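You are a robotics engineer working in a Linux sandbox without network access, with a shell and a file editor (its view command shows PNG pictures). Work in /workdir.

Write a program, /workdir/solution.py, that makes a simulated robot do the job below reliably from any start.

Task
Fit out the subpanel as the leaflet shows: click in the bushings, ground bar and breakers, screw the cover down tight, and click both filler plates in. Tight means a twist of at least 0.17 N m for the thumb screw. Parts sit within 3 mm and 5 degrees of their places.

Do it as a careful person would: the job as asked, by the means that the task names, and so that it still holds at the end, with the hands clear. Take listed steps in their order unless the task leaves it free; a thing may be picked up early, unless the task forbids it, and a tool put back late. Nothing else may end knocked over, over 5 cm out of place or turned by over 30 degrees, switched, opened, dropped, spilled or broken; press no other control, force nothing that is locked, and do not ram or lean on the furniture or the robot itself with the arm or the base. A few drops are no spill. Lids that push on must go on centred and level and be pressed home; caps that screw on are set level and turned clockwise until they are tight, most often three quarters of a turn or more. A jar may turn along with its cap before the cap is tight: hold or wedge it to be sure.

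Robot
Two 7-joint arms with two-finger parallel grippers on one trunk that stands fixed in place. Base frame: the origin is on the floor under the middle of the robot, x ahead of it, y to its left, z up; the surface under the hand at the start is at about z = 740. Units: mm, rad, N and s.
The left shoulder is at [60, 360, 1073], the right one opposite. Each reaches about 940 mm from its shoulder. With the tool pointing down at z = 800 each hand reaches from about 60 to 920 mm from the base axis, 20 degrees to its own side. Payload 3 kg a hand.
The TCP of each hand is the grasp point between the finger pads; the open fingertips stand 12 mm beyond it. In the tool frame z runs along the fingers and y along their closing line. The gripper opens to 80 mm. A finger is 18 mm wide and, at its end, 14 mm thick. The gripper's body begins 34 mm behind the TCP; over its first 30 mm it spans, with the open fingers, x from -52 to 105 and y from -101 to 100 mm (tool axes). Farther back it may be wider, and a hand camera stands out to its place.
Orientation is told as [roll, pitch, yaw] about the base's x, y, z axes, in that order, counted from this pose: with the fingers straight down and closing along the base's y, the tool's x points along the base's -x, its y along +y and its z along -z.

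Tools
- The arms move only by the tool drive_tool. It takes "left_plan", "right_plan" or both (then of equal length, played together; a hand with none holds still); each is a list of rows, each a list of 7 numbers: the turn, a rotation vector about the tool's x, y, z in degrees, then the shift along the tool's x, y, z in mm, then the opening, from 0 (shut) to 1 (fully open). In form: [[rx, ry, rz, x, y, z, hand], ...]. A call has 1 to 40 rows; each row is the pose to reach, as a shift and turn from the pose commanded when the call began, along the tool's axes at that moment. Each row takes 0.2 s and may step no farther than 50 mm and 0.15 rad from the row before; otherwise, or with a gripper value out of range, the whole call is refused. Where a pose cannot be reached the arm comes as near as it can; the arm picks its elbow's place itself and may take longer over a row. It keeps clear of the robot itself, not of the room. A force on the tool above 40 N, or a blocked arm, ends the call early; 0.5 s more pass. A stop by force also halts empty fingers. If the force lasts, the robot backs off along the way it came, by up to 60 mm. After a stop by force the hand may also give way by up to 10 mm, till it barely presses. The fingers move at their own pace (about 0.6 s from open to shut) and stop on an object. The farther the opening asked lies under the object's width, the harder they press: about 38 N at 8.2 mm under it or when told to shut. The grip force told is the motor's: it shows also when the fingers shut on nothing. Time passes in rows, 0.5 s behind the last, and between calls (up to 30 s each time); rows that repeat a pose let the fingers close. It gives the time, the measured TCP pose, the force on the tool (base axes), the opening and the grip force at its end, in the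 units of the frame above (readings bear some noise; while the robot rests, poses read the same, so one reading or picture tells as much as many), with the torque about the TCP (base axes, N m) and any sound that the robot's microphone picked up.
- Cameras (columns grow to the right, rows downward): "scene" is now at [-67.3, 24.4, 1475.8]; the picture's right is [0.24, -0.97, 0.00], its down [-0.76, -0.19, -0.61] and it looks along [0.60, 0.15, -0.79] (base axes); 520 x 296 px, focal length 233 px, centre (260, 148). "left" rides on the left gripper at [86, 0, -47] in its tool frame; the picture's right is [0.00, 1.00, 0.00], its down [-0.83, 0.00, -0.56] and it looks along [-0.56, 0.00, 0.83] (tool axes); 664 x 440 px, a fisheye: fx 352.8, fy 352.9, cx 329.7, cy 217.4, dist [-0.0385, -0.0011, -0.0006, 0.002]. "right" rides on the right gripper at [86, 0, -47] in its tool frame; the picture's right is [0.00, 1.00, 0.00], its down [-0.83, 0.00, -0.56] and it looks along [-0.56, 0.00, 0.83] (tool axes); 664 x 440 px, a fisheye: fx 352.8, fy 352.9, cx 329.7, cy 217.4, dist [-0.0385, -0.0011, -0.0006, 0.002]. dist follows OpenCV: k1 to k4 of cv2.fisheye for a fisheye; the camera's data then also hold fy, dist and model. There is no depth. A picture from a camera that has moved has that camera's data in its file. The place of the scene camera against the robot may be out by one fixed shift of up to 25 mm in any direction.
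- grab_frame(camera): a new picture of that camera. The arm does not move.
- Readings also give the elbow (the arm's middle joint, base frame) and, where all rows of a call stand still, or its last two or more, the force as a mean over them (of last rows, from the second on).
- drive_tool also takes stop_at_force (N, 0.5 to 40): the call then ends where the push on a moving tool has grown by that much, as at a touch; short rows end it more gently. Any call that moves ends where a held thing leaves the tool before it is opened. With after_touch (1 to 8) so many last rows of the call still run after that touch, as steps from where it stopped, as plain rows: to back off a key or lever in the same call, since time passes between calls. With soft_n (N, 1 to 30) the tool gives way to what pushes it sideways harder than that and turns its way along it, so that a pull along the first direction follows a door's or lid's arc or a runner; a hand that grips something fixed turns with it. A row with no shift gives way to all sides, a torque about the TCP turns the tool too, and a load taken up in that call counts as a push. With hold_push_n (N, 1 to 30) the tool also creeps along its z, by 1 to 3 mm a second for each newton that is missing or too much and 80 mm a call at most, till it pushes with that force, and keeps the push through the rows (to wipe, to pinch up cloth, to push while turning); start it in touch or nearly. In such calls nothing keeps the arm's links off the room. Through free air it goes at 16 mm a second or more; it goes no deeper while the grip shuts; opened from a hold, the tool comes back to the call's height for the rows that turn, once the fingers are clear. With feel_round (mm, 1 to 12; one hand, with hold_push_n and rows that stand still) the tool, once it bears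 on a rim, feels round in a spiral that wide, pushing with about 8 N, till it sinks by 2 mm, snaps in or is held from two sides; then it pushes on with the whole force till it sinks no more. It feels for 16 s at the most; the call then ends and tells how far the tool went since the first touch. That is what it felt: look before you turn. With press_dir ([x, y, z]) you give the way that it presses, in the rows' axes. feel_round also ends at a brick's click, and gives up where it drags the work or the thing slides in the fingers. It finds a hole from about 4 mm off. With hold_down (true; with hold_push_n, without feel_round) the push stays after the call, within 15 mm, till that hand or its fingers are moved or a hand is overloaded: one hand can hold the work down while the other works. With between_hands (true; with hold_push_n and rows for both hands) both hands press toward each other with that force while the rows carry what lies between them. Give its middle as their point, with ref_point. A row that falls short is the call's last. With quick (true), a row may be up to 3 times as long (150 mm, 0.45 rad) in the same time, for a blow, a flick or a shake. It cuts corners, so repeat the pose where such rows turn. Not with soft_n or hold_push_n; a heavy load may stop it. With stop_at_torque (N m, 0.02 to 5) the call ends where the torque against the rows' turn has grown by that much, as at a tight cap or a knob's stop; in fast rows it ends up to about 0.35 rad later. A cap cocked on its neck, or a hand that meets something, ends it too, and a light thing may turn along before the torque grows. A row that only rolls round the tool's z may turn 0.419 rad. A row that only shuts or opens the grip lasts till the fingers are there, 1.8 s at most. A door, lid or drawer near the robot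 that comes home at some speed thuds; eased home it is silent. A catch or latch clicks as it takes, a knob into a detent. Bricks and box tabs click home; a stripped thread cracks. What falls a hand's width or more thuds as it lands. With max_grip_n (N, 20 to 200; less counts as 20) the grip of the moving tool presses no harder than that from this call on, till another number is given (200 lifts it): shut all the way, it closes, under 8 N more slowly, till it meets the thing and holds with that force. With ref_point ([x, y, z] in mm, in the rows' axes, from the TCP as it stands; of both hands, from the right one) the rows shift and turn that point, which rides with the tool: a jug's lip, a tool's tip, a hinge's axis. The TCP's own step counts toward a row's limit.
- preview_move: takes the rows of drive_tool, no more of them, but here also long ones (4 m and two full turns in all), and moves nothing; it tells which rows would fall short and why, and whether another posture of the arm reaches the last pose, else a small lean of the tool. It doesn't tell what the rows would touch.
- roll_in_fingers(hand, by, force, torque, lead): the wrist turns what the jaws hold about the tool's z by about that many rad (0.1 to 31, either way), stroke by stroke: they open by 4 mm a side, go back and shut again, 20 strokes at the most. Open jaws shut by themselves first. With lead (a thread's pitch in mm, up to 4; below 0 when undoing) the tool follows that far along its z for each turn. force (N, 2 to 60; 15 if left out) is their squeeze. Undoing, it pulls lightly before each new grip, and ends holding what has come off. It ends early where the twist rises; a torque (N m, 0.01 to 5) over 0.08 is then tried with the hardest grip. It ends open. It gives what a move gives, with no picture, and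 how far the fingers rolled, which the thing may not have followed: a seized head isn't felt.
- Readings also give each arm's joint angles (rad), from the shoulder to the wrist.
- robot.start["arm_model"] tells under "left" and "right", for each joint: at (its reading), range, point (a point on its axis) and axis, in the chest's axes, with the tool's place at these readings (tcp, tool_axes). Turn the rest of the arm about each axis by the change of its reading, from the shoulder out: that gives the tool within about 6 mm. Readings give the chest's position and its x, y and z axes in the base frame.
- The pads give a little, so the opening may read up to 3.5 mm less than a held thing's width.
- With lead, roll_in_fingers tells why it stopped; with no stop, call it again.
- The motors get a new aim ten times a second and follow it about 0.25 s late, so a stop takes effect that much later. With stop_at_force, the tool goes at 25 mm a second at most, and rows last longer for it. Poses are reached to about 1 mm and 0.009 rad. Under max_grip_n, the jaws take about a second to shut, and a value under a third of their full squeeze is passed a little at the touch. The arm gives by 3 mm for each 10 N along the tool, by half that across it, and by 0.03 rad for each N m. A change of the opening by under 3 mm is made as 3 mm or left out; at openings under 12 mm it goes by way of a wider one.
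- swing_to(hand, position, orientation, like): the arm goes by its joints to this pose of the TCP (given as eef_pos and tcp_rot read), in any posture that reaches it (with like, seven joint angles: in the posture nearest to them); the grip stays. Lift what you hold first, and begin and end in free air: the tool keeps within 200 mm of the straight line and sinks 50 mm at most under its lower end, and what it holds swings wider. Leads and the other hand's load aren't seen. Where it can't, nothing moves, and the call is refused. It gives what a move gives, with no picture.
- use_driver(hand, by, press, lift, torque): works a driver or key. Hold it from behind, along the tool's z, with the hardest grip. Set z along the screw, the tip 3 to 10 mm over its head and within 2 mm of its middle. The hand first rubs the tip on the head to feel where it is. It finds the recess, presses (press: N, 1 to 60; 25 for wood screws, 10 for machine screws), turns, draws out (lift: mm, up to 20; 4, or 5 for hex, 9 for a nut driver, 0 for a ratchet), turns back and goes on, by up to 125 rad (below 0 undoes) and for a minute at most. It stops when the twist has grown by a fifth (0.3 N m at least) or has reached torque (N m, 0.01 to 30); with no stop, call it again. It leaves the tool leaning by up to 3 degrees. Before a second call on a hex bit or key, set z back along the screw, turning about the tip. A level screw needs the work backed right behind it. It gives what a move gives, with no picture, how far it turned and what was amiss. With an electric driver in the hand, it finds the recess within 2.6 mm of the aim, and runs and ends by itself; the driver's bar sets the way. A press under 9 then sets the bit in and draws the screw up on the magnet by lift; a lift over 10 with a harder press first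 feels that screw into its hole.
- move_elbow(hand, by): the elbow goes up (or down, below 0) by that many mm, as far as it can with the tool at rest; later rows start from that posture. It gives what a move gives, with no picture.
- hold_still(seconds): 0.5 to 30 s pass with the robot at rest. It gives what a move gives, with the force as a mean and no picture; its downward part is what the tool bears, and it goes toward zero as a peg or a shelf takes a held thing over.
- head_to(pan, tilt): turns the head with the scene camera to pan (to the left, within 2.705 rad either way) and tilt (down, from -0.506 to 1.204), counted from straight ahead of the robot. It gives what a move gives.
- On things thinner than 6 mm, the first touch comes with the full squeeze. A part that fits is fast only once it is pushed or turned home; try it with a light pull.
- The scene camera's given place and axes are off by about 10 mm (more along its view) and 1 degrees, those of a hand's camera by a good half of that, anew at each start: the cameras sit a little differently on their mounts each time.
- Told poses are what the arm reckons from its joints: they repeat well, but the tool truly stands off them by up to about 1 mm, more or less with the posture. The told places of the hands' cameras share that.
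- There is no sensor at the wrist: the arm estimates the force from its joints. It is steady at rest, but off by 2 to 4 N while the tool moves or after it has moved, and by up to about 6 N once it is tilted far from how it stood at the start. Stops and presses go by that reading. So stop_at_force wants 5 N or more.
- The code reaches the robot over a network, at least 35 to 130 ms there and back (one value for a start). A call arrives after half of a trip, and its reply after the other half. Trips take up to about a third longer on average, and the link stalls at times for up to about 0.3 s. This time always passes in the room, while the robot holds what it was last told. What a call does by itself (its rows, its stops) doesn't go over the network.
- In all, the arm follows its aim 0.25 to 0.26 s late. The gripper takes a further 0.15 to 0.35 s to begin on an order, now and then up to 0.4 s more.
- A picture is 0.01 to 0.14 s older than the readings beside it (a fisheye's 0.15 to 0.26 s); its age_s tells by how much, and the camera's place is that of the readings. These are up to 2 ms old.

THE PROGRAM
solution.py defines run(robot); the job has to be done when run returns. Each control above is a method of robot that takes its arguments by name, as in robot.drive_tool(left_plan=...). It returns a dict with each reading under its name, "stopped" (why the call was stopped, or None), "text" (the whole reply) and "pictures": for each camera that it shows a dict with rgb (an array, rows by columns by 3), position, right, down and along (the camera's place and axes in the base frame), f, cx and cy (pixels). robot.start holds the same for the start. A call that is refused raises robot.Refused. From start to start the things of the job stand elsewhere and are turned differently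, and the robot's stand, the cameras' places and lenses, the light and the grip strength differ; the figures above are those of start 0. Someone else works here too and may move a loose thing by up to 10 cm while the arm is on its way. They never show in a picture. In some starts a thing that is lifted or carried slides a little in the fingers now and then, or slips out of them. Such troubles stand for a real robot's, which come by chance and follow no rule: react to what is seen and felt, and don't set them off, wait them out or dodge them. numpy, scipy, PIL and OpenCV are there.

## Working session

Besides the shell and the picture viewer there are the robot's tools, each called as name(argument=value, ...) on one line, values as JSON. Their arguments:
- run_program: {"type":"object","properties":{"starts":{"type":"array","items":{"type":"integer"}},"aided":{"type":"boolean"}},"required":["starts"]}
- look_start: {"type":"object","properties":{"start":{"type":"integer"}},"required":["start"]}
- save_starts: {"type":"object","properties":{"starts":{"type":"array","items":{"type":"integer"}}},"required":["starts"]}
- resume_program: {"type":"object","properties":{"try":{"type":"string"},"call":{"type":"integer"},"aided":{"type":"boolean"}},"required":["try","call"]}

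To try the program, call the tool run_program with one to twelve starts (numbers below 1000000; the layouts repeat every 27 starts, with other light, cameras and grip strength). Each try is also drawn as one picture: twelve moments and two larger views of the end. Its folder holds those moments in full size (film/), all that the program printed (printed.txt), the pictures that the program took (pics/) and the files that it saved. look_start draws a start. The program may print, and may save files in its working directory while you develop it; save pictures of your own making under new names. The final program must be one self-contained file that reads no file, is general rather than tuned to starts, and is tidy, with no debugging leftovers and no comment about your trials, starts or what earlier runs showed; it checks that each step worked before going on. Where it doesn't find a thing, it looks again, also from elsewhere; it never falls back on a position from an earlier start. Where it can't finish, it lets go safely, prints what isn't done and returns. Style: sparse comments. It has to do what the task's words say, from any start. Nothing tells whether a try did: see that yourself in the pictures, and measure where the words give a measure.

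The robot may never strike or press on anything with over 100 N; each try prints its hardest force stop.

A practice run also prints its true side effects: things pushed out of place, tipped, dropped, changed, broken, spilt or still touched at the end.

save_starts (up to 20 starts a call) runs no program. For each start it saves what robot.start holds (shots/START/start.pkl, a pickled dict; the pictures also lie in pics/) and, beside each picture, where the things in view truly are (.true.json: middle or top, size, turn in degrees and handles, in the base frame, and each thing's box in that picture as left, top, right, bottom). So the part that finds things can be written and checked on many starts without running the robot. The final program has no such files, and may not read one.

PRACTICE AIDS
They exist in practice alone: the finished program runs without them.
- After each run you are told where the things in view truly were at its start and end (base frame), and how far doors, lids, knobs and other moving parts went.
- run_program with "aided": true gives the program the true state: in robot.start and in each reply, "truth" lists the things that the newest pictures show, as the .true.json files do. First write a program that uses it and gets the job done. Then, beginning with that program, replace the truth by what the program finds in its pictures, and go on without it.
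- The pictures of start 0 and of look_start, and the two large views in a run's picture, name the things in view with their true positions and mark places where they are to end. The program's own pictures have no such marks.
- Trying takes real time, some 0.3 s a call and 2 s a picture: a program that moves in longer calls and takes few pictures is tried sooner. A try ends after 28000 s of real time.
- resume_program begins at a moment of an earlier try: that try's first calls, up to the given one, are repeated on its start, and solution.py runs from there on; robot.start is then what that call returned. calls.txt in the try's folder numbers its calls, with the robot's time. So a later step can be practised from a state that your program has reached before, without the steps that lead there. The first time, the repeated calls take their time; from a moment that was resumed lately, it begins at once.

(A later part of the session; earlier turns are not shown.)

```bash
cd /workdir && sed -n 361,702p src/f_plan.py
```

```text
        if np.isfinite(cost[k]):
            return Stop(arm, poses[k], raised(poses[k], HOVER), postures[k], cost[k], hold, width, width + PLAY,
                        options[k][0])

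    def direct(self, T, seats):
        """A pick from this pose that goes straight into a seat."""
        best, known = None, {}
        for pick in self.picks(T, fitting=True):
            key = (pick.arm, pick.hold.round(1).tobytes())
            if best and pick.cost > best.cost or key not in known and len(known) > 30:
                break
            if key not in known:
                known[key] = self.to_seat(pick.arm, pick.hold, pick.width, seats)
            if known[key] and (not best or pick.cost + known[key].cost < best.cost):
                best = dataclasses.replace(pick, cost=pick.cost + known[key].cost)
        return best

    def rests_for(self, hold, width, upright):
        """The ways of resting in which a hand with this hold can set the thing down, each with a cost."""
        shape, found = self.thing.shape, []
        for k, rest in enumerate(shape.rests[:1] if upright else shape.rests):
            for T in rest @ (shape.alike if shape.symmetry > 1 and abs(rest[2, 2]) < 0.9 else shape.alike[:1]):
                T = shape.settled(T, 0)
                tool = T @ inv(hold)
                if abs(tool[2, 1]) < 0.2 and tool[2, 2] < -0.1:
                    body, tips = (apply(tool, points)[:, 2].min() for points in (HAND_CORNERS, finger_points(round(width))))
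                    if body > 4 and tips > -0.5:
                        unsteady = k == 0 and shape is SCREW or k > 2
                        found.append((awkwardness(tool) + 4 / body + (k > 0) + 3 * unsteady, raised(T, max(0, 2 - tips))))
        return sorted(found, key=lambda rest: rest[0])

    def room(self):
        """How far each place on the table is from anything."""
        taken = (self.reliefs[0].on(TABLE).heights > 0) | ~self.scene.open
        taken[:35] = True
        return ndimage.distance_transform_edt(~taken) * TABLE.cell

    def spots(self):
        """Free places on the table, with a cost that favours room and nearness to both arms."""
        places = Grid((250, -560), (700, 620), 30).points(TABLE_Z).reshape(-1, 3)
        room = TABLE.read(self.room, places) - self.thing.shape.radius
        cost = np.linalg.norm(places[:, :2] - (390, self.scene.box.T[1, 3] / 2), axis=1) / 250 + np.clip(70 - room, 0, 70) / 30
        return places[room > 12], cost[room > 12]

    def to_table(self, arm, hold, width, upright=False, wanted=None, away=None):
        """A way to set the held thing down, in a pose that is wanted, or away from a place."""
        places, costs = self.spots
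        if away is not None:
            distance = np.linalg.norm(places[:, :2] - away[:2], axis=1)
            costs = 0.5 * costs + 10 * (distance < 190) + (np.abs(places[:, 1] - self.scene.box.T[1, 3] / 2) < 150)
        yaws = np.array([turn(Z, a * DEG) for a in range(0, 360, 15)])
        for _, rest in self.rests_for(hold, width, upright)[:2]:
            k, j = np.divmod(np.arange(len(places) * len(yaws)), len(yaws))
            poses = (yaws @ rest @ inv(hold))[j]
            poses[:, :3, 3] += places[k]
            cost, tries = costs[k] + RANDOM.random(len(k)) * 0.4, 0
            for some in in_chunks(np.argsort(cost), 250, 3000):
                total = cost[some] + self.crowding(raised(poses[some], 0.8), width + PLAY + 6) * 2
                some, total = some[np.isfinite(total)], total[np.isfinite(total)]
                postures, strain = self.reach(arm, poses[some])
                for n in np.argsort(total + strain)[:min(np.isfinite(strain).sum(), 6)]:
                    T, tries = poses[some[n]], tries + 1
                    if not wanted or wanted(T @ hold):
                        return Stop(arm, T, raised(T, HOVER), postures[n], total[n] + strain[n], hold, width, width + PLAY + 3)
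                if tries > 15:
                    break

    def nearest_place(self, arm):
        """A way to set the held thing down as it hangs, as near as there is room."""
        load = apply(arm.hold, self.thing.shape.skin)
        lowest = min(apply(arm.T, points)[:, 2].min() - spare
                     for points, spare in ((load, 0), (finger_points(round(arm.gap)), 2.5), (HAND_CORNERS, 6)))
        ways = Grid((-400, -500), (400, 500), 20).points(TABLE_Z - lowest).reshape(-1, 3)
        closed, opening = Relief(TABLE, 99 * grow(~self.scene.open, 10)), min(arm.gap + PLAY + 6, 80)
        room = TABLE.read(self.room, ways + apply(arm.T, load).mean(0)) - self.thing.shape.radius
        for some in in_chunks(np.argsort(np.linalg.norm(ways, axis=1) + 3 * np.clip(25 - room, 0, 60)), 60, len(ways)):
            poses = np.array([shift(way) @ arm.T for way in ways[some]])
            under = apply(poses, load) * (1, 1, 0) + TABLE_Z * Z
            poses = poses[(self.reliefs[2].clearance(under) > -1) & (closed.clearance(under) > -1) & (under[..., 0].min(1) > 230)]
            poses = poses[np.isfinite(self.crowding(poses, opening))]
            for T, q, cost in zip(poses, *self.reach(arm, poses)):
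                if np.isfinite(cost):
                    beneath = np.linalg.norm((T - arm.T)[:2, 3]) < 1
                    return Stop(arm, T, arm.T if beneath else raised(T, HOVER), q, cost, arm.hold, arm.width, opening)

    def above(self, poses, rolling=False):
        """The best arm and way of bringing a tool to one of these poses, or None."""
        stops = [Stop(arm, T, raised(T, HOVER), q, cost + 0.3 * np.abs(q - arm.q).sum() + rolling * abs(q[6] + 0.8))
                 for arm in self.arms for T, q, cost in zip(poses, *self.reach(arm, poses)) if np.isfinite(cost)]
        return min(stops, key=lambda stop: stop.cost, default=None)

    def takes(self, hold, width):
        """Grasps by which the other hand can take the thing over, each with a cost."""
        shape, giver, found = self.thing.shape, inv(hold), []
        for (T, w), S in itertools.product(TAKING[shape], shape.alike[::max(1, shape.symmetry // 12)]):
            if (S @ T)[:3, 2] @ giver[:3, 2] > 0.35:
                continue
            spare = np.inf
            for back, opened in ((0, False), (0, True), (12, True), (30, True), (60, True)):
                off, more = shift(0, 0, -back), opened * (PLAY + 3)
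                spare = min(spare, hands_apart(giver, round(width), S @ T @ off, round(w + more)))
                if spare > 0 and opened:
                    spare = min(spare, hands_apart(giver @ off, round(width + more), S @ T, round(w)))
                if spare <= 0:
                    break
            if spare > 0:
                found.append((2 / (1 + spare) + 0.02 * abs(T[0, 3]), S @ T, w))
        return sorted(found, key=lambda take: take[0])

    def to_hand(self, arm, hold, width):
        """Where both hands meet to pass the thing over: the giver's stop and the taker's."""
        other = next(a for a in self.arms if a is not arm)
        for _, take, taken_width in self.takes(hold, width)[:4]:
            poses = np.tile(np.eye(4), (6000, 1, 1))
            poses[:, :3, :3] = Rotation.random(len(poses), rng=RANDOM).as_matrix()
            poses = poses @ shift(-self.thing.shape.middle)
            poses[:, :3, 3] += RANDOM.uniform((380, -100, 930), (520, 100, 1000), (len(poses), 3))
            tools = poses @ inv(hold), poses @ take
            cost = -sum(T[:, :3, 2] @ unit((0.25, -0.7 * a.sign, -0.65)) for T, a in zip(tools, (arm, other)))
            for some in in_chunks(np.argsort(cost), 150, 900):
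                back = [T[some] @ shift(0, 0, -110) for T in tools]
                (q, strain), (other_q, other_strain) = (
                    self.reach(a, T[some], B) for a, T, B in zip((arm, other), tools, back))
                total = cost[some] + strain + other_strain
                for n in np.argsort(total)[:np.isfinite(total).sum()]:
                    give, grab = (T[some[n]] for T in tools)
                    there = [a.kinematics.refine(T[None], p[n:n + 1])[0] for a, T, p in ((arm, give, q), (other, grab, other_q))]
                    room = min(self.wide.clearance(apply(T, HAND_POINTS)) for T in (give, grab))
                    if room > 50 and min(arms_apart(arm, there[0], other, there[1])[0],
                                         arms_apart(other, there[1], arm, there[0])[0]) > 10:
                        return (Stop(arm, give, back[0][n], there[0][0], total[n], hold, width, width + PLAY + 3),
                                Stop(other, grab, back[1][n], other_q[n], total[n], inv(take), taken_width,
                                     taken_width + PLAY + 3))

    def turning(self, picks):
        """The picks after which the thing can be stood upright, the best first."""
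        rated = [(pick.cost + rests[0][0], k) for k, pick in enumerate(picks[:400] if self.thing.shape is not SCREW else ())
                 for rests in [self.rests_for(pick.hold, pick.width, True)] if rests]
        return [picks[k] for _, k in sorted(rated)]

    def passing(self, picks):
        """The picks after which the other hand can take the thing over, the best first."""
        if self.thing.shape in (NARROW, WIDE) and abs(self.thing.T[2, 1]) < 0.7 and self.thing.T[2, 2] > -0.7:
            return []
        rated = []
        for k, pick in enumerate(picks[:60]):
            rated += [(pick.cost + take[0], k) for take in self.takes(pick.hold, pick.width)[:1]]
            if len(rated) >= 8:
                break
        return [picks[k] for _, k in sorted(rated)]

    def onward(self, arm, hold, width, seats, passed=False):
        """What to do next with the held thing, as one stop or as the two stops of a pass."""
        def promising(T):
            picks = self.picks(T)
            return (any(pick.T[2, 2] > -0.95 for pick in self.turning(picks)[:3]) or self.passing(picks)
                    or self.direct(T, seats))

        pick = Stop(arm, None, None, None, 0, hold, width)
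        return (self.to_seat(arm, hold, width, seats)
                or self.turning([pick]) and self.to_table(arm, hold, width, True, lambda T: self.direct(T, seats))
                or not passed and self.passing([pick]) and self.to_hand(arm, hold, width)
                or self.to_table(arm, hold, width, wanted=promising) or self.to_table(arm, hold, width))

    def first_pick(self, seats):
        """The pick that takes the thing farthest on its way into a seat, or None."""
        picks = self.picks(self.thing.T)
        for pick in self.turning(picks)[:4]:
            if self.to_table(pick.arm, pick.hold, pick.width, True, lambda T: self.direct(T, seats)):
                return pick
        for pick in self.passing(picks)[:3]:
            if self.to_hand(pick.arm, pick.hold, pick.width):
                return pick
        return self.moving(picks)

    def moving(self, picks):
        """The best of the picks for just putting the thing elsewhere."""
        rated = [(pick.cost + rests[0][0], k) for k, pick in enumerate(picks[:100])
                 for rests in [self.rests_for(pick.hold, pick.width, False)] if rests]
        return next((picks[k] for _, k in sorted(rated)[:5] if self.to_table(picks[k].arm, picks[k].hold, picks[k].width)), None)

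    # ------------------------------------------------------------ pushing

    def remoteness(self, places):
        return np.min([np.abs(places - flat(arm.kinematics.points[0])) for arm in self.arms], axis=0)

    def handy_places(self):
        """A sample of the places and turns near the thing's own from which a hand could take it."""
        thing, count = self.thing, 60000
        poses, index, _ = self.grips(thing.T)
        widths, own = grasps(thing.shape)[1][index], self.own_relief(thing.T)
        fine = [k for k in RANDOM.permutation(len(poses))[:1500] if own.clearance(apply(poses[k], HAND_CORNERS)) > 5
                and own.clearance(apply(poses[k], finger_points(round(widths[k] + PLAY)))) > 0.2]
        k = RANDOM.choice(fine, count) if fine else np.zeros(0, int)
        places = flat(thing.middle) + RANDOM.uniform(-170, 170, (len(k), 2)) @ (1, 1j)
        spins = np.exp(2j * np.pi * RANDOM.random(len(k)))
        moves = planar(places, spins) @ shift(*-thing.middle[:2], 0)
        poses = moves @ poses[k]
        between = np.linspace(flat(thing.middle), places, 12).T
        good = self.scene.fixed.clearance(np.dstack([between.real, between.imag, np.full(between.shape, TABLE_Z)])[:, 2:]) > -1
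        good[good] = self.reliefs[1].under(shift(0, 0, TABLE_Z) @ np.diag([1, 1, 0, 1]) @ moves[good] @ thing.T, thing.shape.skin[::4]) > -1
        good &= np.any([arm.kinematics.may_reach(poses) for arm in self.arms], axis=0)
        for width in np.unique(widths):
            some = np.flatnonzero(good & (widths[k] == width))
            good[some] = np.isfinite(self.crowding(poses[some], width + PLAY))
        good = np.flatnonzero(good)
        good = good[np.argsort(np.abs(places[good] - flat(thing.middle)))][:1500]
        good = good[np.any([np.isfinite(self.reach(arm, poses[good])[1]) for arm in self.arms], axis=0)]
        return places[good], spins[good]

    def strokes(self, own, gap, height, count=400):
        """Random tool poses that have a fingertip right beside a relief, with the ways to push it from there."""
        field, tips = Field(own.grid, own.heights > height), finger_points(gap)[finger_points(gap)[:, 2] > 11]
        beside = RANDOM.choice(own.grid.points(0)[(field.distance > 3) & (field.distance < 26)], 15000)
        angles = RANDOM.normal(0, (10, 20, 360), (len(beside), 3))
        drawn, kept = np.c_[beside[:, :2], angles], np.zeros((0, 5))

        def poses_of(rows):
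            poses = np.tile(np.eye(4), (len(rows), 1, 1))
            poses[:, :3, :3] = Rotation.from_euler("xyz", rows[:, 2:], degrees=True).as_matrix() @ DOWN
            points = apply(poses, tips)
            poses[:, :3, 3] = np.insert(rows[:, :2], 2, TABLE_Z + height, axis=1) - points[range(len(rows)), points[..., 2].argmin(1)]
            return poses, *field.deepest(flat(apply(poses, tips)))[:2]

        for _ in range(3):
            poses, distance, _ = poses_of(drawn)
            good = (distance > 2.5) & (distance < 9) & np.any([arm.kinematics.may_reach(poses) for arm in self.arms], axis=0)
            good[good] = np.isfinite(self.crowding(poses[good], gap, own))
            kept = np.vstack([kept, drawn[good]])
            if not 0 < len(kept) < count:
                break
            drawn = RANDOM.choice(kept, 4000) + RANDOM.normal(0, (8, 8, 4, 5, 8), (4000, 5))
        if not len(kept):
            return np.zeros((0, 4, 4)), np.zeros(0)
        poses, _, normal = poses_of(RANDOM.choice(kept, count))
        return poses, -normal * np.exp(1j * RANDOM.uniform(-1.2, 1.2, count))

    def best_stroke(self, options):
        """The first of the strokes, each a cost, two tool poses and an opening, that an arm can make."""
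        for some in in_chunks(sorted(options, key=lambda option: option[0]), 150, 1500):
            costs, starts, ends, gaps = (np.array(column) for column in zip(*some))
            found = []
            for arm in self.arms:
                q, strain = self.reach(arm, starts)
                there, fine = arm.kinematics.refine(ends, q)
                total = np.where(fine & (self.arm_room(arm, there) > 5), costs + strain, np.inf)
                k = total.argmin()
                found.append(Stop(arm, starts[k], raised(starts[k], HOVER), q[k], total[k], opening=gaps[k], end=ends[k]))
            best = min(found, key=lambda stop: stop.cost)
            if np.isfinite(best.cost):
                return best

    def push(self):
        """A stroke of the fingertips that brings the thing nearer to where a hand can take it, or None."""
        thing, centre = self.thing, flat(self.thing.middle)
        places, spins = self.handy_places()
        if len(places) < 12:
            return None

        def where(place, spin):
            spin = 0.8 * thing.shape.radius * spin ** thing.shape.symmetry / thing.shape.symmetry * (not thing.shape.round)
            return np.stack([place.real, place.imag, spin.real, spin.imag], axis=-1)

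        handy = KDTree(where(places, spins))
        now = handy.query(where(centre, np.complex128(1)), 10)[0].mean()
        own = Relief(Grid(thing.middle - thing.shape.radius - 30, thing.middle + thing.shape.radius + 30, 1)).with_things([thing])
        walls = Field(FINE, self.scene.fixed.on(FINE).with_things([self.scene.box]).heights > 0)
        rest = Field(FINE, Relief(FINE).with_things([t for t in self.others if t in self.scene.loose]).heights > 0)
        options = []
        for gap, height in itertools.product((0, 24, 80), (3, 10.5) if thing.shape is not SCREW else (3,)):
            if height > own.heights.max() - 5:
                continue
            slide = Slide(own, height, walls, centre)
            least = min(2, rest.deepest(slide.outline[None] + centre)[0][0] - 1)
            poses, ways = self.strokes(own, gap, height)
            tips = apply(poses, finger_points(gap)[finger_points(gap)[:, 2] > -12])
            tips = np.where(tips[..., 2] < TABLE_Z + own.heights.max(), flat(tips), 0)
            going = np.ones(len(poses), bool)
            models = [slide.follow(tips, ways, *model) for model in ((0.15, 0.6), (0.8, 1.0))]
            for length, outcomes in zip(range(8, 97, 8), zip(*models)):
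                ends = planar(ways * length, np.ones(len(ways))) @ poses
                going[going] = np.isfinite(self.crowding(ends[going], gap))
                for place, spin, free in outcomes:
                    going &= self.remoteness(place) < max(FAR, self.remoteness(centre) + 8)
                    going &= free & (rest.deepest(place[:, None] + spin[:, None] * slide.outline)[0] > least)
                cost = np.max([handy.query(where(place, spin), 10)[0].mean(1) for place, spin, _ in outcomes], axis=0)
                options += [(cost[k] / 3 + 0.005 * length + awkwardness(poses[k]), poses[k], ends[k], gap)
                            for k in np.flatnonzero(going & (cost < now - 3))]
        return self.best_stroke(options)

    def neighbours(self, within):
        """The loose things near the thing, the nearest first."""
        def distance(other):
            return other.depth(apply(self.thing.T, self.thing.shape.corners)).min()

        return sorted((t for t in self.scene.loose if t is not self.thing and distance(t) < within), key=distance)

    def blockers(self, works):
        """The loose things that have to go before something works with the thing."""
        def works_without(things):
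            return works(Planner(self.scene, self.arms, self.thing, things, self.banned, self.margin))

        near = self.neighbours(130)
        if not near or not works_without(near):
            return []
        for other in near[::-1]:
            if len(near) > 1 and works_without([t for t in near if t is not other]):
                near.remove(other)
        return near


def choose(scene, arms, seats, banned=(), margin=1.0):
    """The thing to handle next for these seats, its pick or push, and the thing it is to make room for, if any."""
    def clearing(things, goal):
        for thing in things:
            if thing not in seen and len(seen) < 12:
                other = Planner(scene, arms, thing, (), banned, margin)
                pick = other.moving(other.picks(thing.T))
                if pick:
                    return thing, pick, goal
                queue.append((other, goal))
                seen.append(thing)

    planners = [Planner(scene, arms, t, (), banned, margin) for t in scene.loose if t.name == seats[0].name]
    direct = [(pick, p.thing) for p in planners for pick in [p.direct(p.thing.T, seats)] if pick]
    if direct:
        pick, thing = min(direct, key=lambda option: option[0].cost)
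        return thing, pick, None
    for planner in planners:
        pick = planner.first_pick(seats)
        if pick:
            return planner.thing, pick, None
    queue, seen = [(p, p.thing) for p in planners], [p.thing for p in planners]
    for planner, goal in queue:
        remote = planner.remoteness(flat(planner.thing.middle)) > FAR - 20
        choice = clearing(planner.blockers(lambda p: p.picks(p.thing.T)) + planner.neighbours(45) * bool(remote), goal)
        push = not choice and planner.push()
        choice = choice or push and (planner.thing, push, None) or clearing(planner.blockers(Planner.push), goal)
        if choice:
            return choice
```

```bash
cd /workdir && sed -n 1,300p src/c_vision.py
```

```text
# ---------------------------------------------------------------- pictures

CAMERA = pose(Rotation.from_matrix([[0, -0.8272, -0.562], [1, 0, 0], [0, -0.562, 0.8272]]).as_matrix(), (86, 0, -47))


def sample(image, pixels, border=0):
    flat = np.asarray(pixels, np.float32).reshape(-1, pixels.shape[-2] if pixels.ndim > 2 else 1, 2)
    values = cv2.remap(image, flat, None, cv2.INTER_LINEAR, borderValue=border)
    return values.reshape(pixels.shape[:-1] + image.shape[2:])


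def grow(mask, radius):
    disc = cv2.getStructuringElement(cv2.MORPH_ELLIPSE, (2 * abs(radius) + 1,) * 2)
    return (cv2.dilate if radius > 0 else cv2.erode)(mask.astype(np.uint8), disc) > 0


class View:
    """A hand camera's fisheye picture, its place, and which pixels look like what."""

    def __init__(self, picture, tool, gap, mount, gains=1.0):
        self.rgb = np.asarray(picture["rgb"])
        axes = Rotation.from_matrix(np.c_[picture["right"], picture["down"], picture["along"]])
        self.told = pose(axes.as_matrix(), picture["position"])
        self.focal = np.array([picture["f"], picture["fy"]])
        self.centre = np.array([picture["cx"], picture["cy"]])
        self.dist = np.array(picture["dist"])
        self.tool, self.gap, self.plain = tool, gap, np.False_
        self.mount(mount)
        self.balance(gains)

    def balance(self, gains):
        self.rgb = np.rint(self.rgb * gains).clip(0, 255).astype(np.uint8)
        self.classify()

    def mount(self, correction):
        self.T = self.told @ twist(correction)
        self.eye = self.T[:3, 3]

    def stretch(self, angle):
        k, a2 = self.dist, angle * angle
        return 1 + a2 * (k[0] + a2 * (k[1] + a2 * (k[2] + a2 * k[3])))

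    def project(self, points):
        q = (points - self.eye) @ self.T[:3, :3]
        r = np.hypot(q[..., 0], q[..., 1]) + 1e-9
        angle = np.minimum(np.arctan2(r, q[..., 2]), 1.6)
        return q[..., :2] * (angle * self.stretch(angle) / r)[..., None] * self.focal + self.centre

    def on_plane(self, pixels, z):
        d = (pixels - self.centre) / self.focal
        angle = seen = np.hypot(d[:, 0], d[:, 1]) + 1e-9
        for _ in range(6):
            angle = seen / self.stretch(angle)
        rays = np.c_[d * (np.sin(angle) / seen)[:, None], np.cos(angle)] @ self.T[:3, :3].T
        return self.eye + rays * ((z - self.eye[2]) / rays[:, 2:])

    def cover(self, solids, T):
        """The pixels that the solids take up."""
        mask = np.zeros(self.rgb.shape[:2], np.uint8)
        for solid in solids:
            pixels = self.project(apply(T, np.vstack([solid.corners, solid.edges[::2, 0]])))
            cv2.fillConvexPoly(mask, cv2.convexHull((pixels * 8).astype(np.int32)), 1, shift=3)
        return mask > 0

    def classify(self):
        image = cv2.GaussianBlur(self.rgb.astype(np.float32), (0, 0), 0.7)
        rows, columns = np.indices(image.shape[:2])
        self.valid = np.hypot(columns - self.centre[0], rows - self.centre[1]) < 1.02 * self.focal[0]
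        self.valid[:2] = self.valid[-2:] = self.valid[:, :2] = self.valid[:, -2:] = False
        self.valid &= ~grow(self.cover(finger_solids(round(self.gap)), self.tool), 14)
        r, g, b = np.moveaxis(image, 2, 0)
        total = r + g + b
        warmth = (r - b) / (total + 10)
        yellowness = (2 * g - r - b) / (total + 10)
        brown = self.valid & (warmth > 0.09) & (warmth < 0.3) & (np.abs(yellowness) < 0.07)
        usual, tint, self.level = 0.17, 0.0, 330.0
        if brown.sum() > 3000:
            usual, tint, self.level = (np.median(values[brown]) for values in (warmth, yellowness, total))
        self.brown = self.level / 3 * (1 + np.array([1.55, 0, -1.55]) * usual + np.array([-0.5, 1, -0.5]) * tint)
        warm = warmth > usual - 0.07 + np.clip(0.55 - total / self.level, 0, 0.3) * 0.4
        toggle = (warmth > usual + 0.12) | warm & (yellowness > tint + 0.06) & (total > 0.6 * self.level)
        toggle |= (chroma(image) > 0.3) & ((g > 1.15 * r) | (b > 1.25 * r))
        toggle |= warm & grow(grow(grow(grow(toggle, -1), 1), 5), -5)
        self.looks = {
            "table": warm & ~toggle,
            "bare": grow(warm & ~toggle, -1),
            "brownish": (warmth > usual - 0.08) & ~toggle,
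            "toggle": toggle,
            "dark": ~warm & ~toggle & (total < 0.7 * self.level),
            "pale": ~warm & ((total > 0.7 * self.level) & ~toggle | (g > 1.1 * r) & (g > 1.1 * b)),
            "grey": ~warm,
        }
        for mask in self.looks.values():
            mask &= self.valid
        self.image = image * (330 / self.level)

    def against(self, ground, things, look):
        """A copy in which the plain parts of the cover or of the box's inside pass for table."""
        body = ground.shape.body
        level = apply(ground.T, body[0].corners)[:, 2].max()
        details = self.cover([s for s in body if s.look != "plain" and (s.look != "pale" or look == "pale")], ground.T)
        for thing in things:
            if thing is not ground and (thing.middle - self.eye) @ self.T[:3, 2] > 30:
                details |= self.cover([s for s in thing.shape.solids if apply(thing.T, s.corners)[:, 2].max() > level], thing.T)
        plain = self.cover(body[:1], ground.T) & ~grow(details, 2) & self.valid
        if plain.sum() < 500:
            return self
        total = self.image.sum(2)
        usual = np.median(total[plain])
        weight = (usual + 160 - total) / 120 if look == "pale" else (total / usual - 0.42) / 0.35
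        weight = (weight.clip(0, 1) * plain * ~self.looks["toggle"])[..., None]
        view = copy.copy(self)
        view.rgb = self.rgb + weight * (self.brown - self.rgb)
        view.plain = self.plain | plain
        view.classify()
        return view


def white_balance(views):
    """Gains for red, green and blue that give the table, which fills most of the views, its usual brown."""
    colours = np.log(np.vstack([view.image[view.valid][::50] for view in views]) + 1)
    colours -= colours[:, 1:2]
    table = np.median(colours, axis=0)
    for spread in (0.2, 0.1, 0.1):
        table = np.median(colours[np.linalg.norm(colours - table, axis=1) < spread], axis=0)
    return np.exp((0.24, 0, -0.29) - table)


class Grid:
    """Square cells over a part of the table."""

    def __init__(self, low, high, cell):
        self.low, self.cell = np.asarray(low, float)[:2], cell
        self.shape = tuple(np.ceil((np.asarray(high)[:2] - self.low) / cell).astype(int) + 1)

    @functools.lru_cache(8)
    def points(self, z):
        xy = np.moveaxis(np.indices(self.shape), 0, -1) * self.cell + self.low
        return np.dstack([xy, np.full(self.shape, z)])

    def place(self, i, j):
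        return self.low + self.cell * np.array([i, j])

    def read(self, values, points):
        index = np.rint((points[..., :2] - self.low) / self.cell).astype(int)
        return values[np.clip(index[..., 0], 0, self.shape[0] - 1), np.clip(index[..., 1], 0, self.shape[1] - 1)]


def peak(scores):
    """The best score's place, to a fraction of a cell, or None if it lies on the border."""
    i, j = np.unravel_index(scores.argmax(), scores.shape)
    if min(i, j) == 0 or i == scores.shape[0] - 1 or j == scores.shape[1] - 1:
        return None
    lines = scores[i - 1:i + 2, j], scores[i, j - 1:j + 2]
    return np.array([i, j]) + [0.5 * (a - c) / (a - 2 * b + c - 1e-9) for a, b, c in lines]


def match_table(views, grid, reach, half=16):
    """Patches of the table's grain that two views share: rows of both views' numbers and pixels."""
    grain, clear = [], []
    for view in views:
        pixels = view.project(grid.points(TABLE_Z))
        grey = np.log(sample(view.image, pixels).sum(2) + 10)
        grain.append(cv2.GaussianBlur(grey, (0, 0), 1.0) - cv2.GaussianBlur(grey, (0, 0), 4.5))
        bare = sample(view.looks["table"].astype(np.float32), pixels) > 0.5
        bare &= np.linalg.norm(grid.points(TABLE_Z)[..., :2] - view.eye[:2], axis=2) < 1.3 * (view.eye[2] - TABLE_Z)
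        clear.append(grow(bare & (np.abs(grain[-1]) < 0.08), -half - 7))
    rows, edge = [], half + reach
    for a, b in itertools.combinations(range(len(views)), 2):
        shared = (clear[a] & clear[b])[edge:-edge:half, edge:-edge:half]
        for i, j in np.argwhere(shared) * half + edge:
            scores = cv2.matchTemplate(grain[b][i - edge:i + edge + 1, j - edge:j + edge + 1],
                                       grain[a][i - half:i + half + 1, j - half:j + half + 1], cv2.TM_CCOEFF_NORMED)
            found = peak(scores)
            if found is not None and scores.max() > 0.7:
                here, there = grid.place(i, j), grid.place(*(found - reach + (i, j)))
                rows.append([a, b, *views[a].project(np.r_[here, TABLE_Z]), *views[b].project(np.r_[there, TABLE_Z])])
    return np.array(rows).reshape(-1, 6)


def calibrate(views, grid):
    """How the camera really sits on its hand, from the table's grain in overlapping views."""
    correction = np.zeros(6)
    for reach in (24, 8, 5):
        rows = match_table(views, grid, reach)

        def misfit(guess):
            ends = np.zeros((2, len(rows), 3))
            for k, view in enumerate(views):
                view.mount(guess)
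                for side in (0, 1):
                    mine = rows[:, side] == k
                    ends[side, mine] = view.on_plane(rows[mine, 2 + 2 * side:4 + 2 * side], TABLE_Z)
            return np.r_[(ends[0] - ends[1])[:, :2].ravel(), guess / [0.02, 0.02, 0.02, 10, 10, 10]]

        fit = least_squares(misfit, correction, loss="cauchy", f_scale=reach / 10, x_scale="jac")
        correction = fit.x
        error = np.median(np.abs(misfit(correction)))
    return correction, len(rows), error


# ---------------------------------------------------------------- fitting shapes to pictures

def hidden_by(solids, eye, points):
    """Which points lie behind the solids as seen from the eye."""
    hidden = np.zeros(len(points), bool)
    for solid in solids:
        enter, leave = solid.span(eye, points - eye)
        hidden |= enter < np.minimum(leave, 1)
    return hidden


def outline(shape, T, eye):
    """Points on a shape's outline and on its marks as seen from the eye, the directions across them,
    and which of them are marks."""
    eye = apply(inv(T), eye)
    solids = shape.shown(T)
    p, tangent = shape.marks.transpose(1, 0, 2)
    seen = unit(eye - p)[:, 2] > 0.35
    if shape is BOX:
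        rim = p + (eye - p) * ((69 - p[:, 2]) / (eye[2] - p[:, 2]))[:, None]
        seen &= (np.abs(rim[:, :2]) < (155, 95)).all(1)
    points, across = [p[seen]], [unit(np.cross(tangent, p - eye))[seen]]
    for solid in solids:
        if solid.look != shape.look:
            continue
        p, tangent, n, m = solid.edges.transpose(1, 0, 2)
        rim = ((p - eye) * n).sum(1) * ((p - eye) * m).sum(1) < 0
        p, out = p[rim], unit(np.cross(tangent[rim], p[rim] - eye))
        out *= np.sign((out * (n + m)[rim]).sum(1))[:, None]
        bare = ~hidden_by([s for s in solids if s is not solid], eye, eye + 2 * (p + 0.7 * out - eye))
        points.append(p[bare])
        across.append(out[bare])
    points = np.vstack(points)
    return apply(T, points), np.vstack(across) @ T[:3, :3].T, np.arange(len(points)) < seen.sum()


def toward_table(shape):
    """The change of colour from a shape to the table."""
    return np.array([1, 0, -1]) - 0.12 * (shape.look == "pale")


def find_edges(shape, T, view, reach, taken):
    """For each point of the outline: the point, the direction across, how far that way the picture has
    the edge (nan if it has none), the size of a pixel there, and whether anything is in the way."""
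    points, across, mark = outline(shape, T, view.eye)
    if len(points):
        seen = (sample(view.valid.view(np.uint8), view.project(points)) > 0) & (~mark | (reach <= 4))
        points, across, mark = points[seen], across[seen], mark[seen] | (shape is BAR)
    if not len(points):
        return np.zeros((0, 9))
    pixel = np.linalg.norm(points - view.eye, axis=1) / view.focal[0]
    count = int(reach / (0.5 * pixel.mean())) + 8
    offsets = 0.5 * pixel[:, None] * np.arange(-count, count + 1)
    pixels = view.project(points[:, None] + offsets[..., None] * across[:, None])
    change = np.gradient(ndimage.gaussian_filter1d(sample(view.image, pixels), 1.0, axis=1), axis=1)
    rise = np.where(mark[:, None], np.linalg.norm(change, axis=2) / 3, change @ toward_table(shape))
    table = sample(view.looks["brownish"].view(np.uint8), pixels) > 0
    inside = sample(view.looks["grey"].view(np.uint8), pixels) > 0
    covered = sample(taken[view].view(np.uint8), pixels)[:, count] > 0
    crest = np.zeros(rise.shape, bool)
    crest[:, 5:-5] = ((rise[:, 5:-5] >= rise[:, 4:-6]) & (rise[:, 5:-5] > rise[:, 6:-4])
                      & (mark[:, None] | table[:, 10:] & inside[:, :-10]))
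    merit = rise * crest / (1 + (offsets / (reach + pixel[:, None])) ** 2)
    k, rows = np.clip(merit.argmax(1), 1, 2 * count - 1), np.arange(len(points))
    a, b, c = rise[rows, k - 1], rise[rows, k], rise[rows, k + 1]
    found = offsets[rows, k] + 0.25 * pixel * (a - c) / np.minimum(a - 2 * b + c, -1e-6)
    return np.c_[points, across, np.where(crest[rows, k] & (b > 1.0) & ~covered, found, np.nan), pixel, covered]


PLANAR, LEVEL, FREE = np.eye(6)[:, 2:5], np.eye(6)[:, 2:], np.eye(6)


def fit(shape, T, taken, freedom=PLANAR, reaches=(6, 3, 1.5)):
    """Moves a shape till its outline lies on the edges in the views, which map to the pixels that other
    things take up. Returns the pose and the share of the outline that then lies on an edge."""
    share = 0.0
    for reach in reaches:
        rows = np.vstack([np.zeros((0, 9))] + [find_edges(shape, T, view, reach, taken) for view in taken])
        good = rows[np.isfinite(rows[:, 6])]
        if len(good) < 8:
            return T, 0.0
        middle, gap, pixel = apply(T, shape.middle), good[:, 6], good[:, 7]
        A = np.c_[np.cross(good[:, :3] - middle, good[:, 3:6]), good[:, 3:6]] @ freedom
        steady = freedom.T @ np.diag([shape.radius ** 2] * 3 + [1] * 3) @ freedom * (8 if shape.round else 1)
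        A, steady = np.c_[A, pixel], np.pad(steady * 0.3, (0, 1)) + np.diag([0] * len(steady) + [30])
        step = np.zeros(A.shape[1])
        for scale in (1, 0.7, 0.5, 0.35, 0.35):
            weight = 1 / (1 + ((gap - A @ step) / (scale * max(reach * 0.6, 1.2))) ** 2) ** 2 / (0.3 + pixel) ** 2
            step = np.linalg.solve(A.T @ (A * weight[:, None]) + steady, A.T @ (weight * gap))
        T = about(middle, twist(freedom @ step[:-1])) @ T
        share = np.sum(np.abs(gap - A @ step) < 0.5 + 0.7 * pixel) / np.sum(1 - 0.8 * rows[:, 8])
    return T, share


def agreement(shape, T, taken):
    """How much of the views a shape explains that nothing else does (mm² a view), which share
    of its pixels that is, and which share shows bare table."""
```

```bash
cd /workdir && sed -n 301,586p src/c_vision.py; cat ex.sh f.sh; ls exps
```

```text
    sums = np.zeros(4)
    solids = shape.shown(T)
    main = [s for s in solids if s.look == shape.look]
    for view, other in taken.items():
        eye = apply(inv(T), view.eye)
        masks = {shape.look: view.cover(main, T)}
        for solid in solids:
            if solid.look != shape.look:
                mask = view.cover([solid], T)
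                if solid.look != "hole" and hidden_by(main, eye, solid.corners).mean() > 0.7:
                    mask &= ~masks[shape.look]
                masks[shape.look] &= ~mask
                masks[solid.look] = mask | masks.get(solid.look, False)
        area = (np.linalg.norm(eye - shape.middle) / view.focal[0]) ** 2
        for look, mask in masks.items():
            if look != "hole":
                at = np.flatnonzero(mask & view.valid)
                free = ~other.flat[at]
                stress = 3 if look == "toggle" else 1
                sums += area * stress * np.array([len(at), free.sum(), (view.looks[look].flat[at] & free).sum(),
                                                  (view.looks["bare"].flat[at] & free).sum()])
    whole, free, new, bare = sums
    free = 0.75 * free + 0.25 * whole + 1e-6
    return (new - 2 * bare) / max(len(taken), 1), new / free, bare / free


def taken_by(things, views):
    """For each view, the pixels that the things take up."""
    taken = {view: np.zeros(view.valid.shape, bool) for view in views}
    for view, thing in itertools.product(views, things):
        way = thing.middle - view.eye
        if way @ view.T[:3, 2] > 0.2 * np.linalg.norm(way):
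            taken[view] |= view.cover(thing.shape.solids, thing.T)
    return {view: grow(mask, 2) & ~view.plain for view, mask in taken.items()}


def views_of(taken, thing, most=7):
    """The nearest of the views that look down on a thing and have much of it clear."""
    points, merit = apply(thing.T, thing.shape.skin[::5]), {}
    for view, other in taken.items():
        way = view.eye - thing.middle
        if np.hypot(*way[:2]) < 1.5 * way[2]:
            clear = sample((view.valid & ~other).view(np.uint8), view.project(points)).mean()
            if clear > 0.3:
                merit[view] = clear / np.linalg.norm(way)
    return {view: taken[view] for view in sorted(merit, key=merit.get, reverse=True)[:most]}


def badge_score(shape, T, taken):
    """How strongly the views show the badge's colour where this pose puts it, and on how much ground."""
    points, facing, measure = shape.badge
    total = weights = 1e-9
    for view, other in taken.items():
        eye, pixels = apply(inv(T), view.eye), view.project(apply(T, points))
        weight = (sample((view.valid & ~other).view(np.uint8), pixels) > 0) * (300 / np.linalg.norm(eye)) ** 2
        weight *= ~hidden_by([s for s in shape.solids if s.look != "grey"], eye, points)
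        if facing is not None:
            weight *= np.clip(unit(eye - points) @ facing - 0.15, 0, 1)
        total, weights = total + weight @ measure(sample(view.image, pixels)), weights + weight.sum()
    return total / weights, weights / len(points)


def toggle_colour(thing, views):
    """The name of a breaker's toggle colour, or None if too little of it shows."""
    toggle = [s for s in thing.shape.solids if s.look == "toggle"]
    pixels = np.vstack([view.image[view.cover(toggle, thing.T) & grow(view.looks["toggle"], -1)] for view in views])
    if len(pixels) < 8:
        return None
    r, g, b = np.median(pixels / pixels.sum(1, keepdims=True), axis=0)
    if b > max(r, g):
        return "blue"
    if g > 1.15 * r:
        return "green"
    if thing.shape is WIDE:
        return "orange"
    return "red" if g - b < 0.35 * (r - b) else "yellow"


def inspect(thing, taken):
    """Settles what an outline leaves open: which way round a thing lies, and a breaker's colour."""
    shape = thing.shape
    if shape.round and abs(thing.T[2, 2]) < 0.9:
        thing.T = thing.T @ turn(Z, -np.arctan2(thing.T[2, 0], thing.T[2, 1]))
    foot = apply(thing.T, shape.corners)[:, 2].min()
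    for flip in shape.flips:
        other = shape.settled(thing.T @ flip, foot)
        if abs(other[2, 3] - (thing.T @ flip)[2, 3]) < 2.5:
            (now, ground), (then, other_ground) = (badge_score(shape, T, taken) for T in (thing.T, other))
            if other_ground > 0.05 and then > (now + 0.02 if ground > 0.05 else 0.2):
                thing.T = other
            elif ground > 0.05 > other_ground and now < 0.05 and shape is BAR:
                thing.T = other
    if shape in (NARROW, WIDE):
        thing.colour = toggle_colour(thing, taken) or thing.colour


# ---------------------------------------------------------------- finding things

def votes(views, points, masks):
    """For points in space: the weight of the views that show them (first mask), and the share with each
    further mask set."""
    sums = 0
    for view in views:
        way = view.eye - points
        steep = np.hypot(way[..., 0], way[..., 1]) < 1.5 * way[..., 2]
        layers = np.dstack(masks(view)).astype(np.float32)
        weight = steep * 300 / np.linalg.norm(way, axis=-1)
        sums = sums + sample(layers * layers[..., :1], view.project(points)) * weight[..., None]
    return sums[..., 0], *np.moveaxis(sums[..., 1:] / (sums[..., :1] + 0.2), -1, 0)


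LEVELS = {"dark": (4, 13, 25, 45), "grey": (4, 13, 25, 45), "pale": (5, 9.5, 13.5, 21)}


@functools.lru_cache(None)
def templates(shape, cell):
    """For each way of resting: the poses at the origin, their sections at the levels, and the same with a rim."""
    n = int(shape.radius / cell) + 4
    cells = np.stack([Grid((-n * cell,) * 2, (n * cell,) * 2, cell).points(z) for z in LEVELS[shape.look]], axis=2)
    sets = []
    for rest in shape.rests:
        points = apply(inv(rest), cells)
        depth = shape.depth(points)
        inside = (depth < 0).astype(np.float32)
        for solid in shape.solids:
            if solid.look in ("toggle", "hole"):
                inside[solid.depth(points) < 0.5] = 0
        rimmed = inside - np.float32(0.25) * ((depth > 0.7 * cell) & (depth < 2.2 * cell))
        yaws = np.arange(0, 360, 360 if shape.round and abs(rest[2, 2]) > 0.9 else 10 if shape.radius < 55 else 5)
        warps = [cv2.getRotationMatrix2D((n, n), float(yaw), 1) for yaw in yaws]
        sets.append(([turn(Z, yaw * DEG) @ rest for yaw in yaws],
                     *([cv2.warpAffine(layers, M, (2 * n + 1,) * 2) for M in warps] for layers in (inside, rimmed))))
    return n, sets


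def candidates(shape, evidence, grid, window):
    """Resting poses, within a window of the grid, in which the shape fills what the views leave uncarved."""
    n, sets = templates(shape, grid.cell)
    rows, columns = window
    crop = np.pad(evidence, ((n, n), (n, n), (0, 0)))[rows.start:rows.stop + 2 * n, columns.start:columns.stop + 2 * n]
    found = []
    for poses, insides, rimmed in sets:
        volume = insides[0].sum()
        if evidence[window].clip(0).sum() < 0.3 * volume:
            continue
        scores = np.array([cv2.matchTemplate(crop, kernel, cv2.TM_CCORR) for kernel in rimmed])
        least = (0.2 if shape is BAR else 0.4) * volume
        tops = (scores == ndimage.maximum_filter(scores, (5, 7, 7), mode="wrap")) & (scores > least)
        for k, i, j in np.argwhere(tops):
            if (crop[i:i + 2 * n + 1, j:j + 2 * n + 1] * insides[k]).sum() > 0.4 * least:
                T = shift(*grid.place(rows.start + i, columns.start + j), TABLE_Z) @ poses[k]
                found.append((scores[k, i, j], Thing(shape, T)))
    return found


def detect(views, grid, shapes, known, allowed):
    """The things of these shapes that rest on the grid's part of the table, besides the known ones."""
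    taken = taken_by(known, views)
    options, things = [], []
    for look in sorted({shape.look for shape in shapes}):
        layers = []
        for z in LEVELS[look]:
            _, bare, alike = votes(views, grid.points(TABLE_Z + z),
                                   lambda view: (view.valid & ~taken[view], view.looks["table"], view.looks[look]))
            carved = (1.5 if look == "pale" else 3) * np.clip(2.5 * bare - 0.15, 0, 1)
            layers.append(np.minimum(1, 2.2 * alike) * allowed - carved)
        evidence = np.dstack(layers).astype(np.float32)
        blobs = ndimage.label(grow(grow(evidence[..., :3].max(2) > 0.45, -1), 4))[0]
        for window, shape in itertools.product(ndimage.find_objects(blobs), shapes):
            options += candidates(shape, evidence, grid, window) if shape.look == look else []
    options.sort(key=lambda option: -option[0])

    def accept(thing):
        if agreement(thing.shape, thing.T, views_of(taken, thing))[1] > 0.45:
            if not any(thing.overlaps(other) for other in known + things):
                things.append(thing)
                for view, mask in taken_by([thing], views).items():
                    taken[view] |= mask
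                options[:] = [c for c in options if thing.depth(c[1].middle) > 0]

    doubtful = []
    while options:
        top, first = options[0]
        rivals = [c for c in options if c[0] > 0.45 * top
                  and np.linalg.norm((c[1].middle - first.middle)[:2]) < 0.6 * first.shape.radius][:16]
        options[:] = [c for c in options if c not in rivals]
        seen_in, merits = views_of(taken, first), {}
        for _, thing in rivals if len(seen_in) > 1 else ():
            if agreement(thing.shape, thing.T, dict(list(seen_in.items())[:3]))[1] < 0.3:
                continue
            thing.T, thing.share = fit(thing.shape, thing.T, seen_in, reaches=(2.5 * grid.cell, 1.5 * grid.cell, 1.5))
            gain, new, bare = agreement(thing.shape, thing.T, seen_in)
            if DEBUG: print('   ', thing.name, thing.T[2, :3], thing.middle, round(thing.share, 2), round(gain), round(new, 2), round(bare, 2))
            if thing.share > 0.33 and new > 0.45 and bare < 0.17 and grid.read(allowed, thing.middle):
                if not any(thing.overlaps(other) for other in known + things):
                    merits[thing] = gain * thing.share ** 1.5
        if merits and max(merits, key=merits.get).share > 0.5:
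            accept(max(merits, key=merits.get))
        else:
            doubtful += merits
    for thing in sorted(doubtful, key=lambda t: -t.share - t.shape.radius / 300):
        accept(thing)
    for thing in things:
        polish(thing, views, known + things)
    return things


def stray_poses(shape, taken, centre, ground):
    """Poses at any tilt in which a shape, lying on the ground's relief, fills what the views leave unexplained."""
    random, clues = np.random.default_rng(0), []
    edges = random.permutation(np.vstack([s.edges[:, 0] for s in shape.solids if s.look != "hole"]))[:160]
    toggle = [np.vstack([s.skin(6), shape.badge[0]]) for s in shape.solids if s.look == "toggle"]
    for view, other in taken.items():
        size = np.linalg.norm(view.eye - centre) / view.focal[0]
        slopes = np.gradient(cv2.GaussianBlur(view.image @ toward_table(shape), (0, 0), 1.2))
        rim = cv2.Canny(*(np.int16(100 * slope) for slope in slopes[::-1]), 120, 240, L2gradient=True) > 0
        rim &= grow(view.looks[shape.look], 2) & view.valid & ~other & ~grow(view.looks["toggle"], 5)
        for mask, points, count in ((rim, edges, 30), *((grow(view.looks["toggle"] & ~other, -1), t, 10) for t in toggle)):
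            pixels = np.argwhere(mask)[:, ::-1]
            pixels = pixels[np.linalg.norm(pixels - view.project(centre), axis=1) * size < 1.4 * shape.radius + 10]
            clues += [(view, size, points, random.permutation(pixels)[:count])] * (len(pixels) > 5)
    if len(clues) < 3:
        return []
    beyond = {view: ndimage.distance_transform_edt(view.looks["bare"]).astype(np.float32) for view in taken}
    limit = 0.3 * shape.radius

    def rate(poses):
        poses[:, 2, 3] -= ground.clearance(apply(poses, np.vstack([shape.corners, edges])))
        cost = 0
        for view, size, points, pixels in clues:
            drawn = view.project(apply(poses, points))
            missed = np.abs(flat(drawn)[:, :, None] - flat(pixels)).min(1)
            cost += (missed * size).clip(0, limit).sum(1) / 30
            if points is edges:
                cost += 4 * (sample(beyond[view], drawn) * size).clip(0, limit).mean(1)
        return cost

    poses = np.array([shift(centre + random.normal(0, 0.2 * shape.radius, 3)) @ pose(R) @ shift(-shape.middle)
                      for R in Rotation.random(1500, rng=random).as_matrix()])
    for scale, count in zip((1, 0.8, 0.6, 0.4, 0.3, 0.2, 0), (60, 40, 25, 16, 12, 10, 8)):
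        best = []
        for T in poses[np.argsort(rate(poses))]:
            if len(best) < count and all(np.abs(apply(T - U, shape.corners)).max() > 0.3 * shape.radius for U in best):
                best.append(T)
        poses = np.array([about(apply(T, shape.middle), twist(step)) @ T for T in best for step in scale * np.vstack(
            [np.zeros(6), random.normal(0, [0.25] * 3 + [0.2 * shape.radius] * 3, (600 // count, 6))])])
    return best


def detect_stray(views, grid, shape, known, allowed, ground):
    """A thing of this shape that leans, or lies on something, or None."""
    taken, merits = taken_by(known, views), {}
    floor = ndimage.gaussian_filter(ground.grid.read(ground.heights, grid.points(0)), 1.5)
    points = grid.points(TABLE_Z) + (floor + min(0.4 * shape.radius, 15))[..., None] * Z
    _, bare, alike = votes(views, points, lambda view: (view.valid, view.looks["table"], view.looks[shape.look] & ~taken[view]))
    evidence = ndimage.gaussian_filter((alike - bare).clip(0) * allowed, 0.3 * shape.radius / grid.cell)
    for _ in range(2):
        centre, likely = points[np.unravel_index(evidence.argmax(), grid.shape)], evidence.max() > 0.06
        evidence[np.linalg.norm((points - centre)[..., :2], axis=2) < 1.5 * shape.radius] = 0
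        seen_in = views_of(taken, Thing(shape, shift(centre - shape.middle)))
        for T in stray_poses(shape, seen_in, centre, ground) if likely and len(seen_in) > 2 else ():
            T, share = fit(shape, T, seen_in, FREE, (5, 4, 3, 2, 1.5))
            gain, new, bare = agreement(shape, T, seen_in)
            if DEBUG: print('   ', shape.name, T[2, :3], apply(T, shape.middle), round(share, 2), round(gain), round(new, 2), round(bare, 2))
            if share > 0.35 and new > 0.5 and bare < 0.1 and ground.clearance(apply(T, shape.skin)) > -8:
                merits[Thing(shape, T, share=share)] = gain * share ** 1.5
    thing = max(merits, key=merits.get, default=None)
    if thing:
        inspect(thing, views_of(taken, thing))
    return thing


def polish(thing, views, things):
    """Fits a thing again among its neighbours, and lets it lean or stand higher if the views insist."""
    near = [t for t in things if t is not thing and np.linalg.norm(t.middle - thing.middle) < t.shape.radius + 150]
    seen_in = views_of(taken_by(near, views), thing)
    if not seen_in:
        return
    thing.T, thing.share = fit(thing.shape, thing.T, seen_in, reaches=(3, 1.5))
    if thing.shape in PARTS and thing.share < 0.85:
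        T, share = fit(thing.shape, thing.T, seen_in, FREE, (5, 4, 3, 2, 1.5))
        moved = apply(T, thing.shape.corners)[:, 2] - apply(thing.T, thing.shape.corners)[:, 2]
        if share > thing.share + 0.12 and moved.max() > 2.5 and moved.min() > -2.5:
            thing.T, thing.share = T, share
    inspect(thing, seen_in)
DEBUG=0
#!/bin/bash
# ex.sh name [build options]
n=$1; shift; python /workdir/build.py "$@" && cat /workdir/exps/$n.py >> /workdir/solution.py && python -c "compile(open('/workdir/solution.py').read(),'s','exec')"
#!/bin/bash
# f.sh run from to
grep -v -E '^  File|^    [a-z~^]|^ *~' /workdir/runs/$1*/full.txt | awk -v a=$2 -v b=$3 '{ if (match($0,/^ *\[[0-9]+/)) {c=substr($0,RSTART,RLENGTH); gsub(/[^0-9]/,"",c); c=c+0} else if ($1=="==") c=$3+0; if (c>=a && c<=b) print }' | cut -c1-${4:-150}
cov.py
cov2.py
cover.py
drops.py
pop.py
pop2.py
swing.py
tol.py
```

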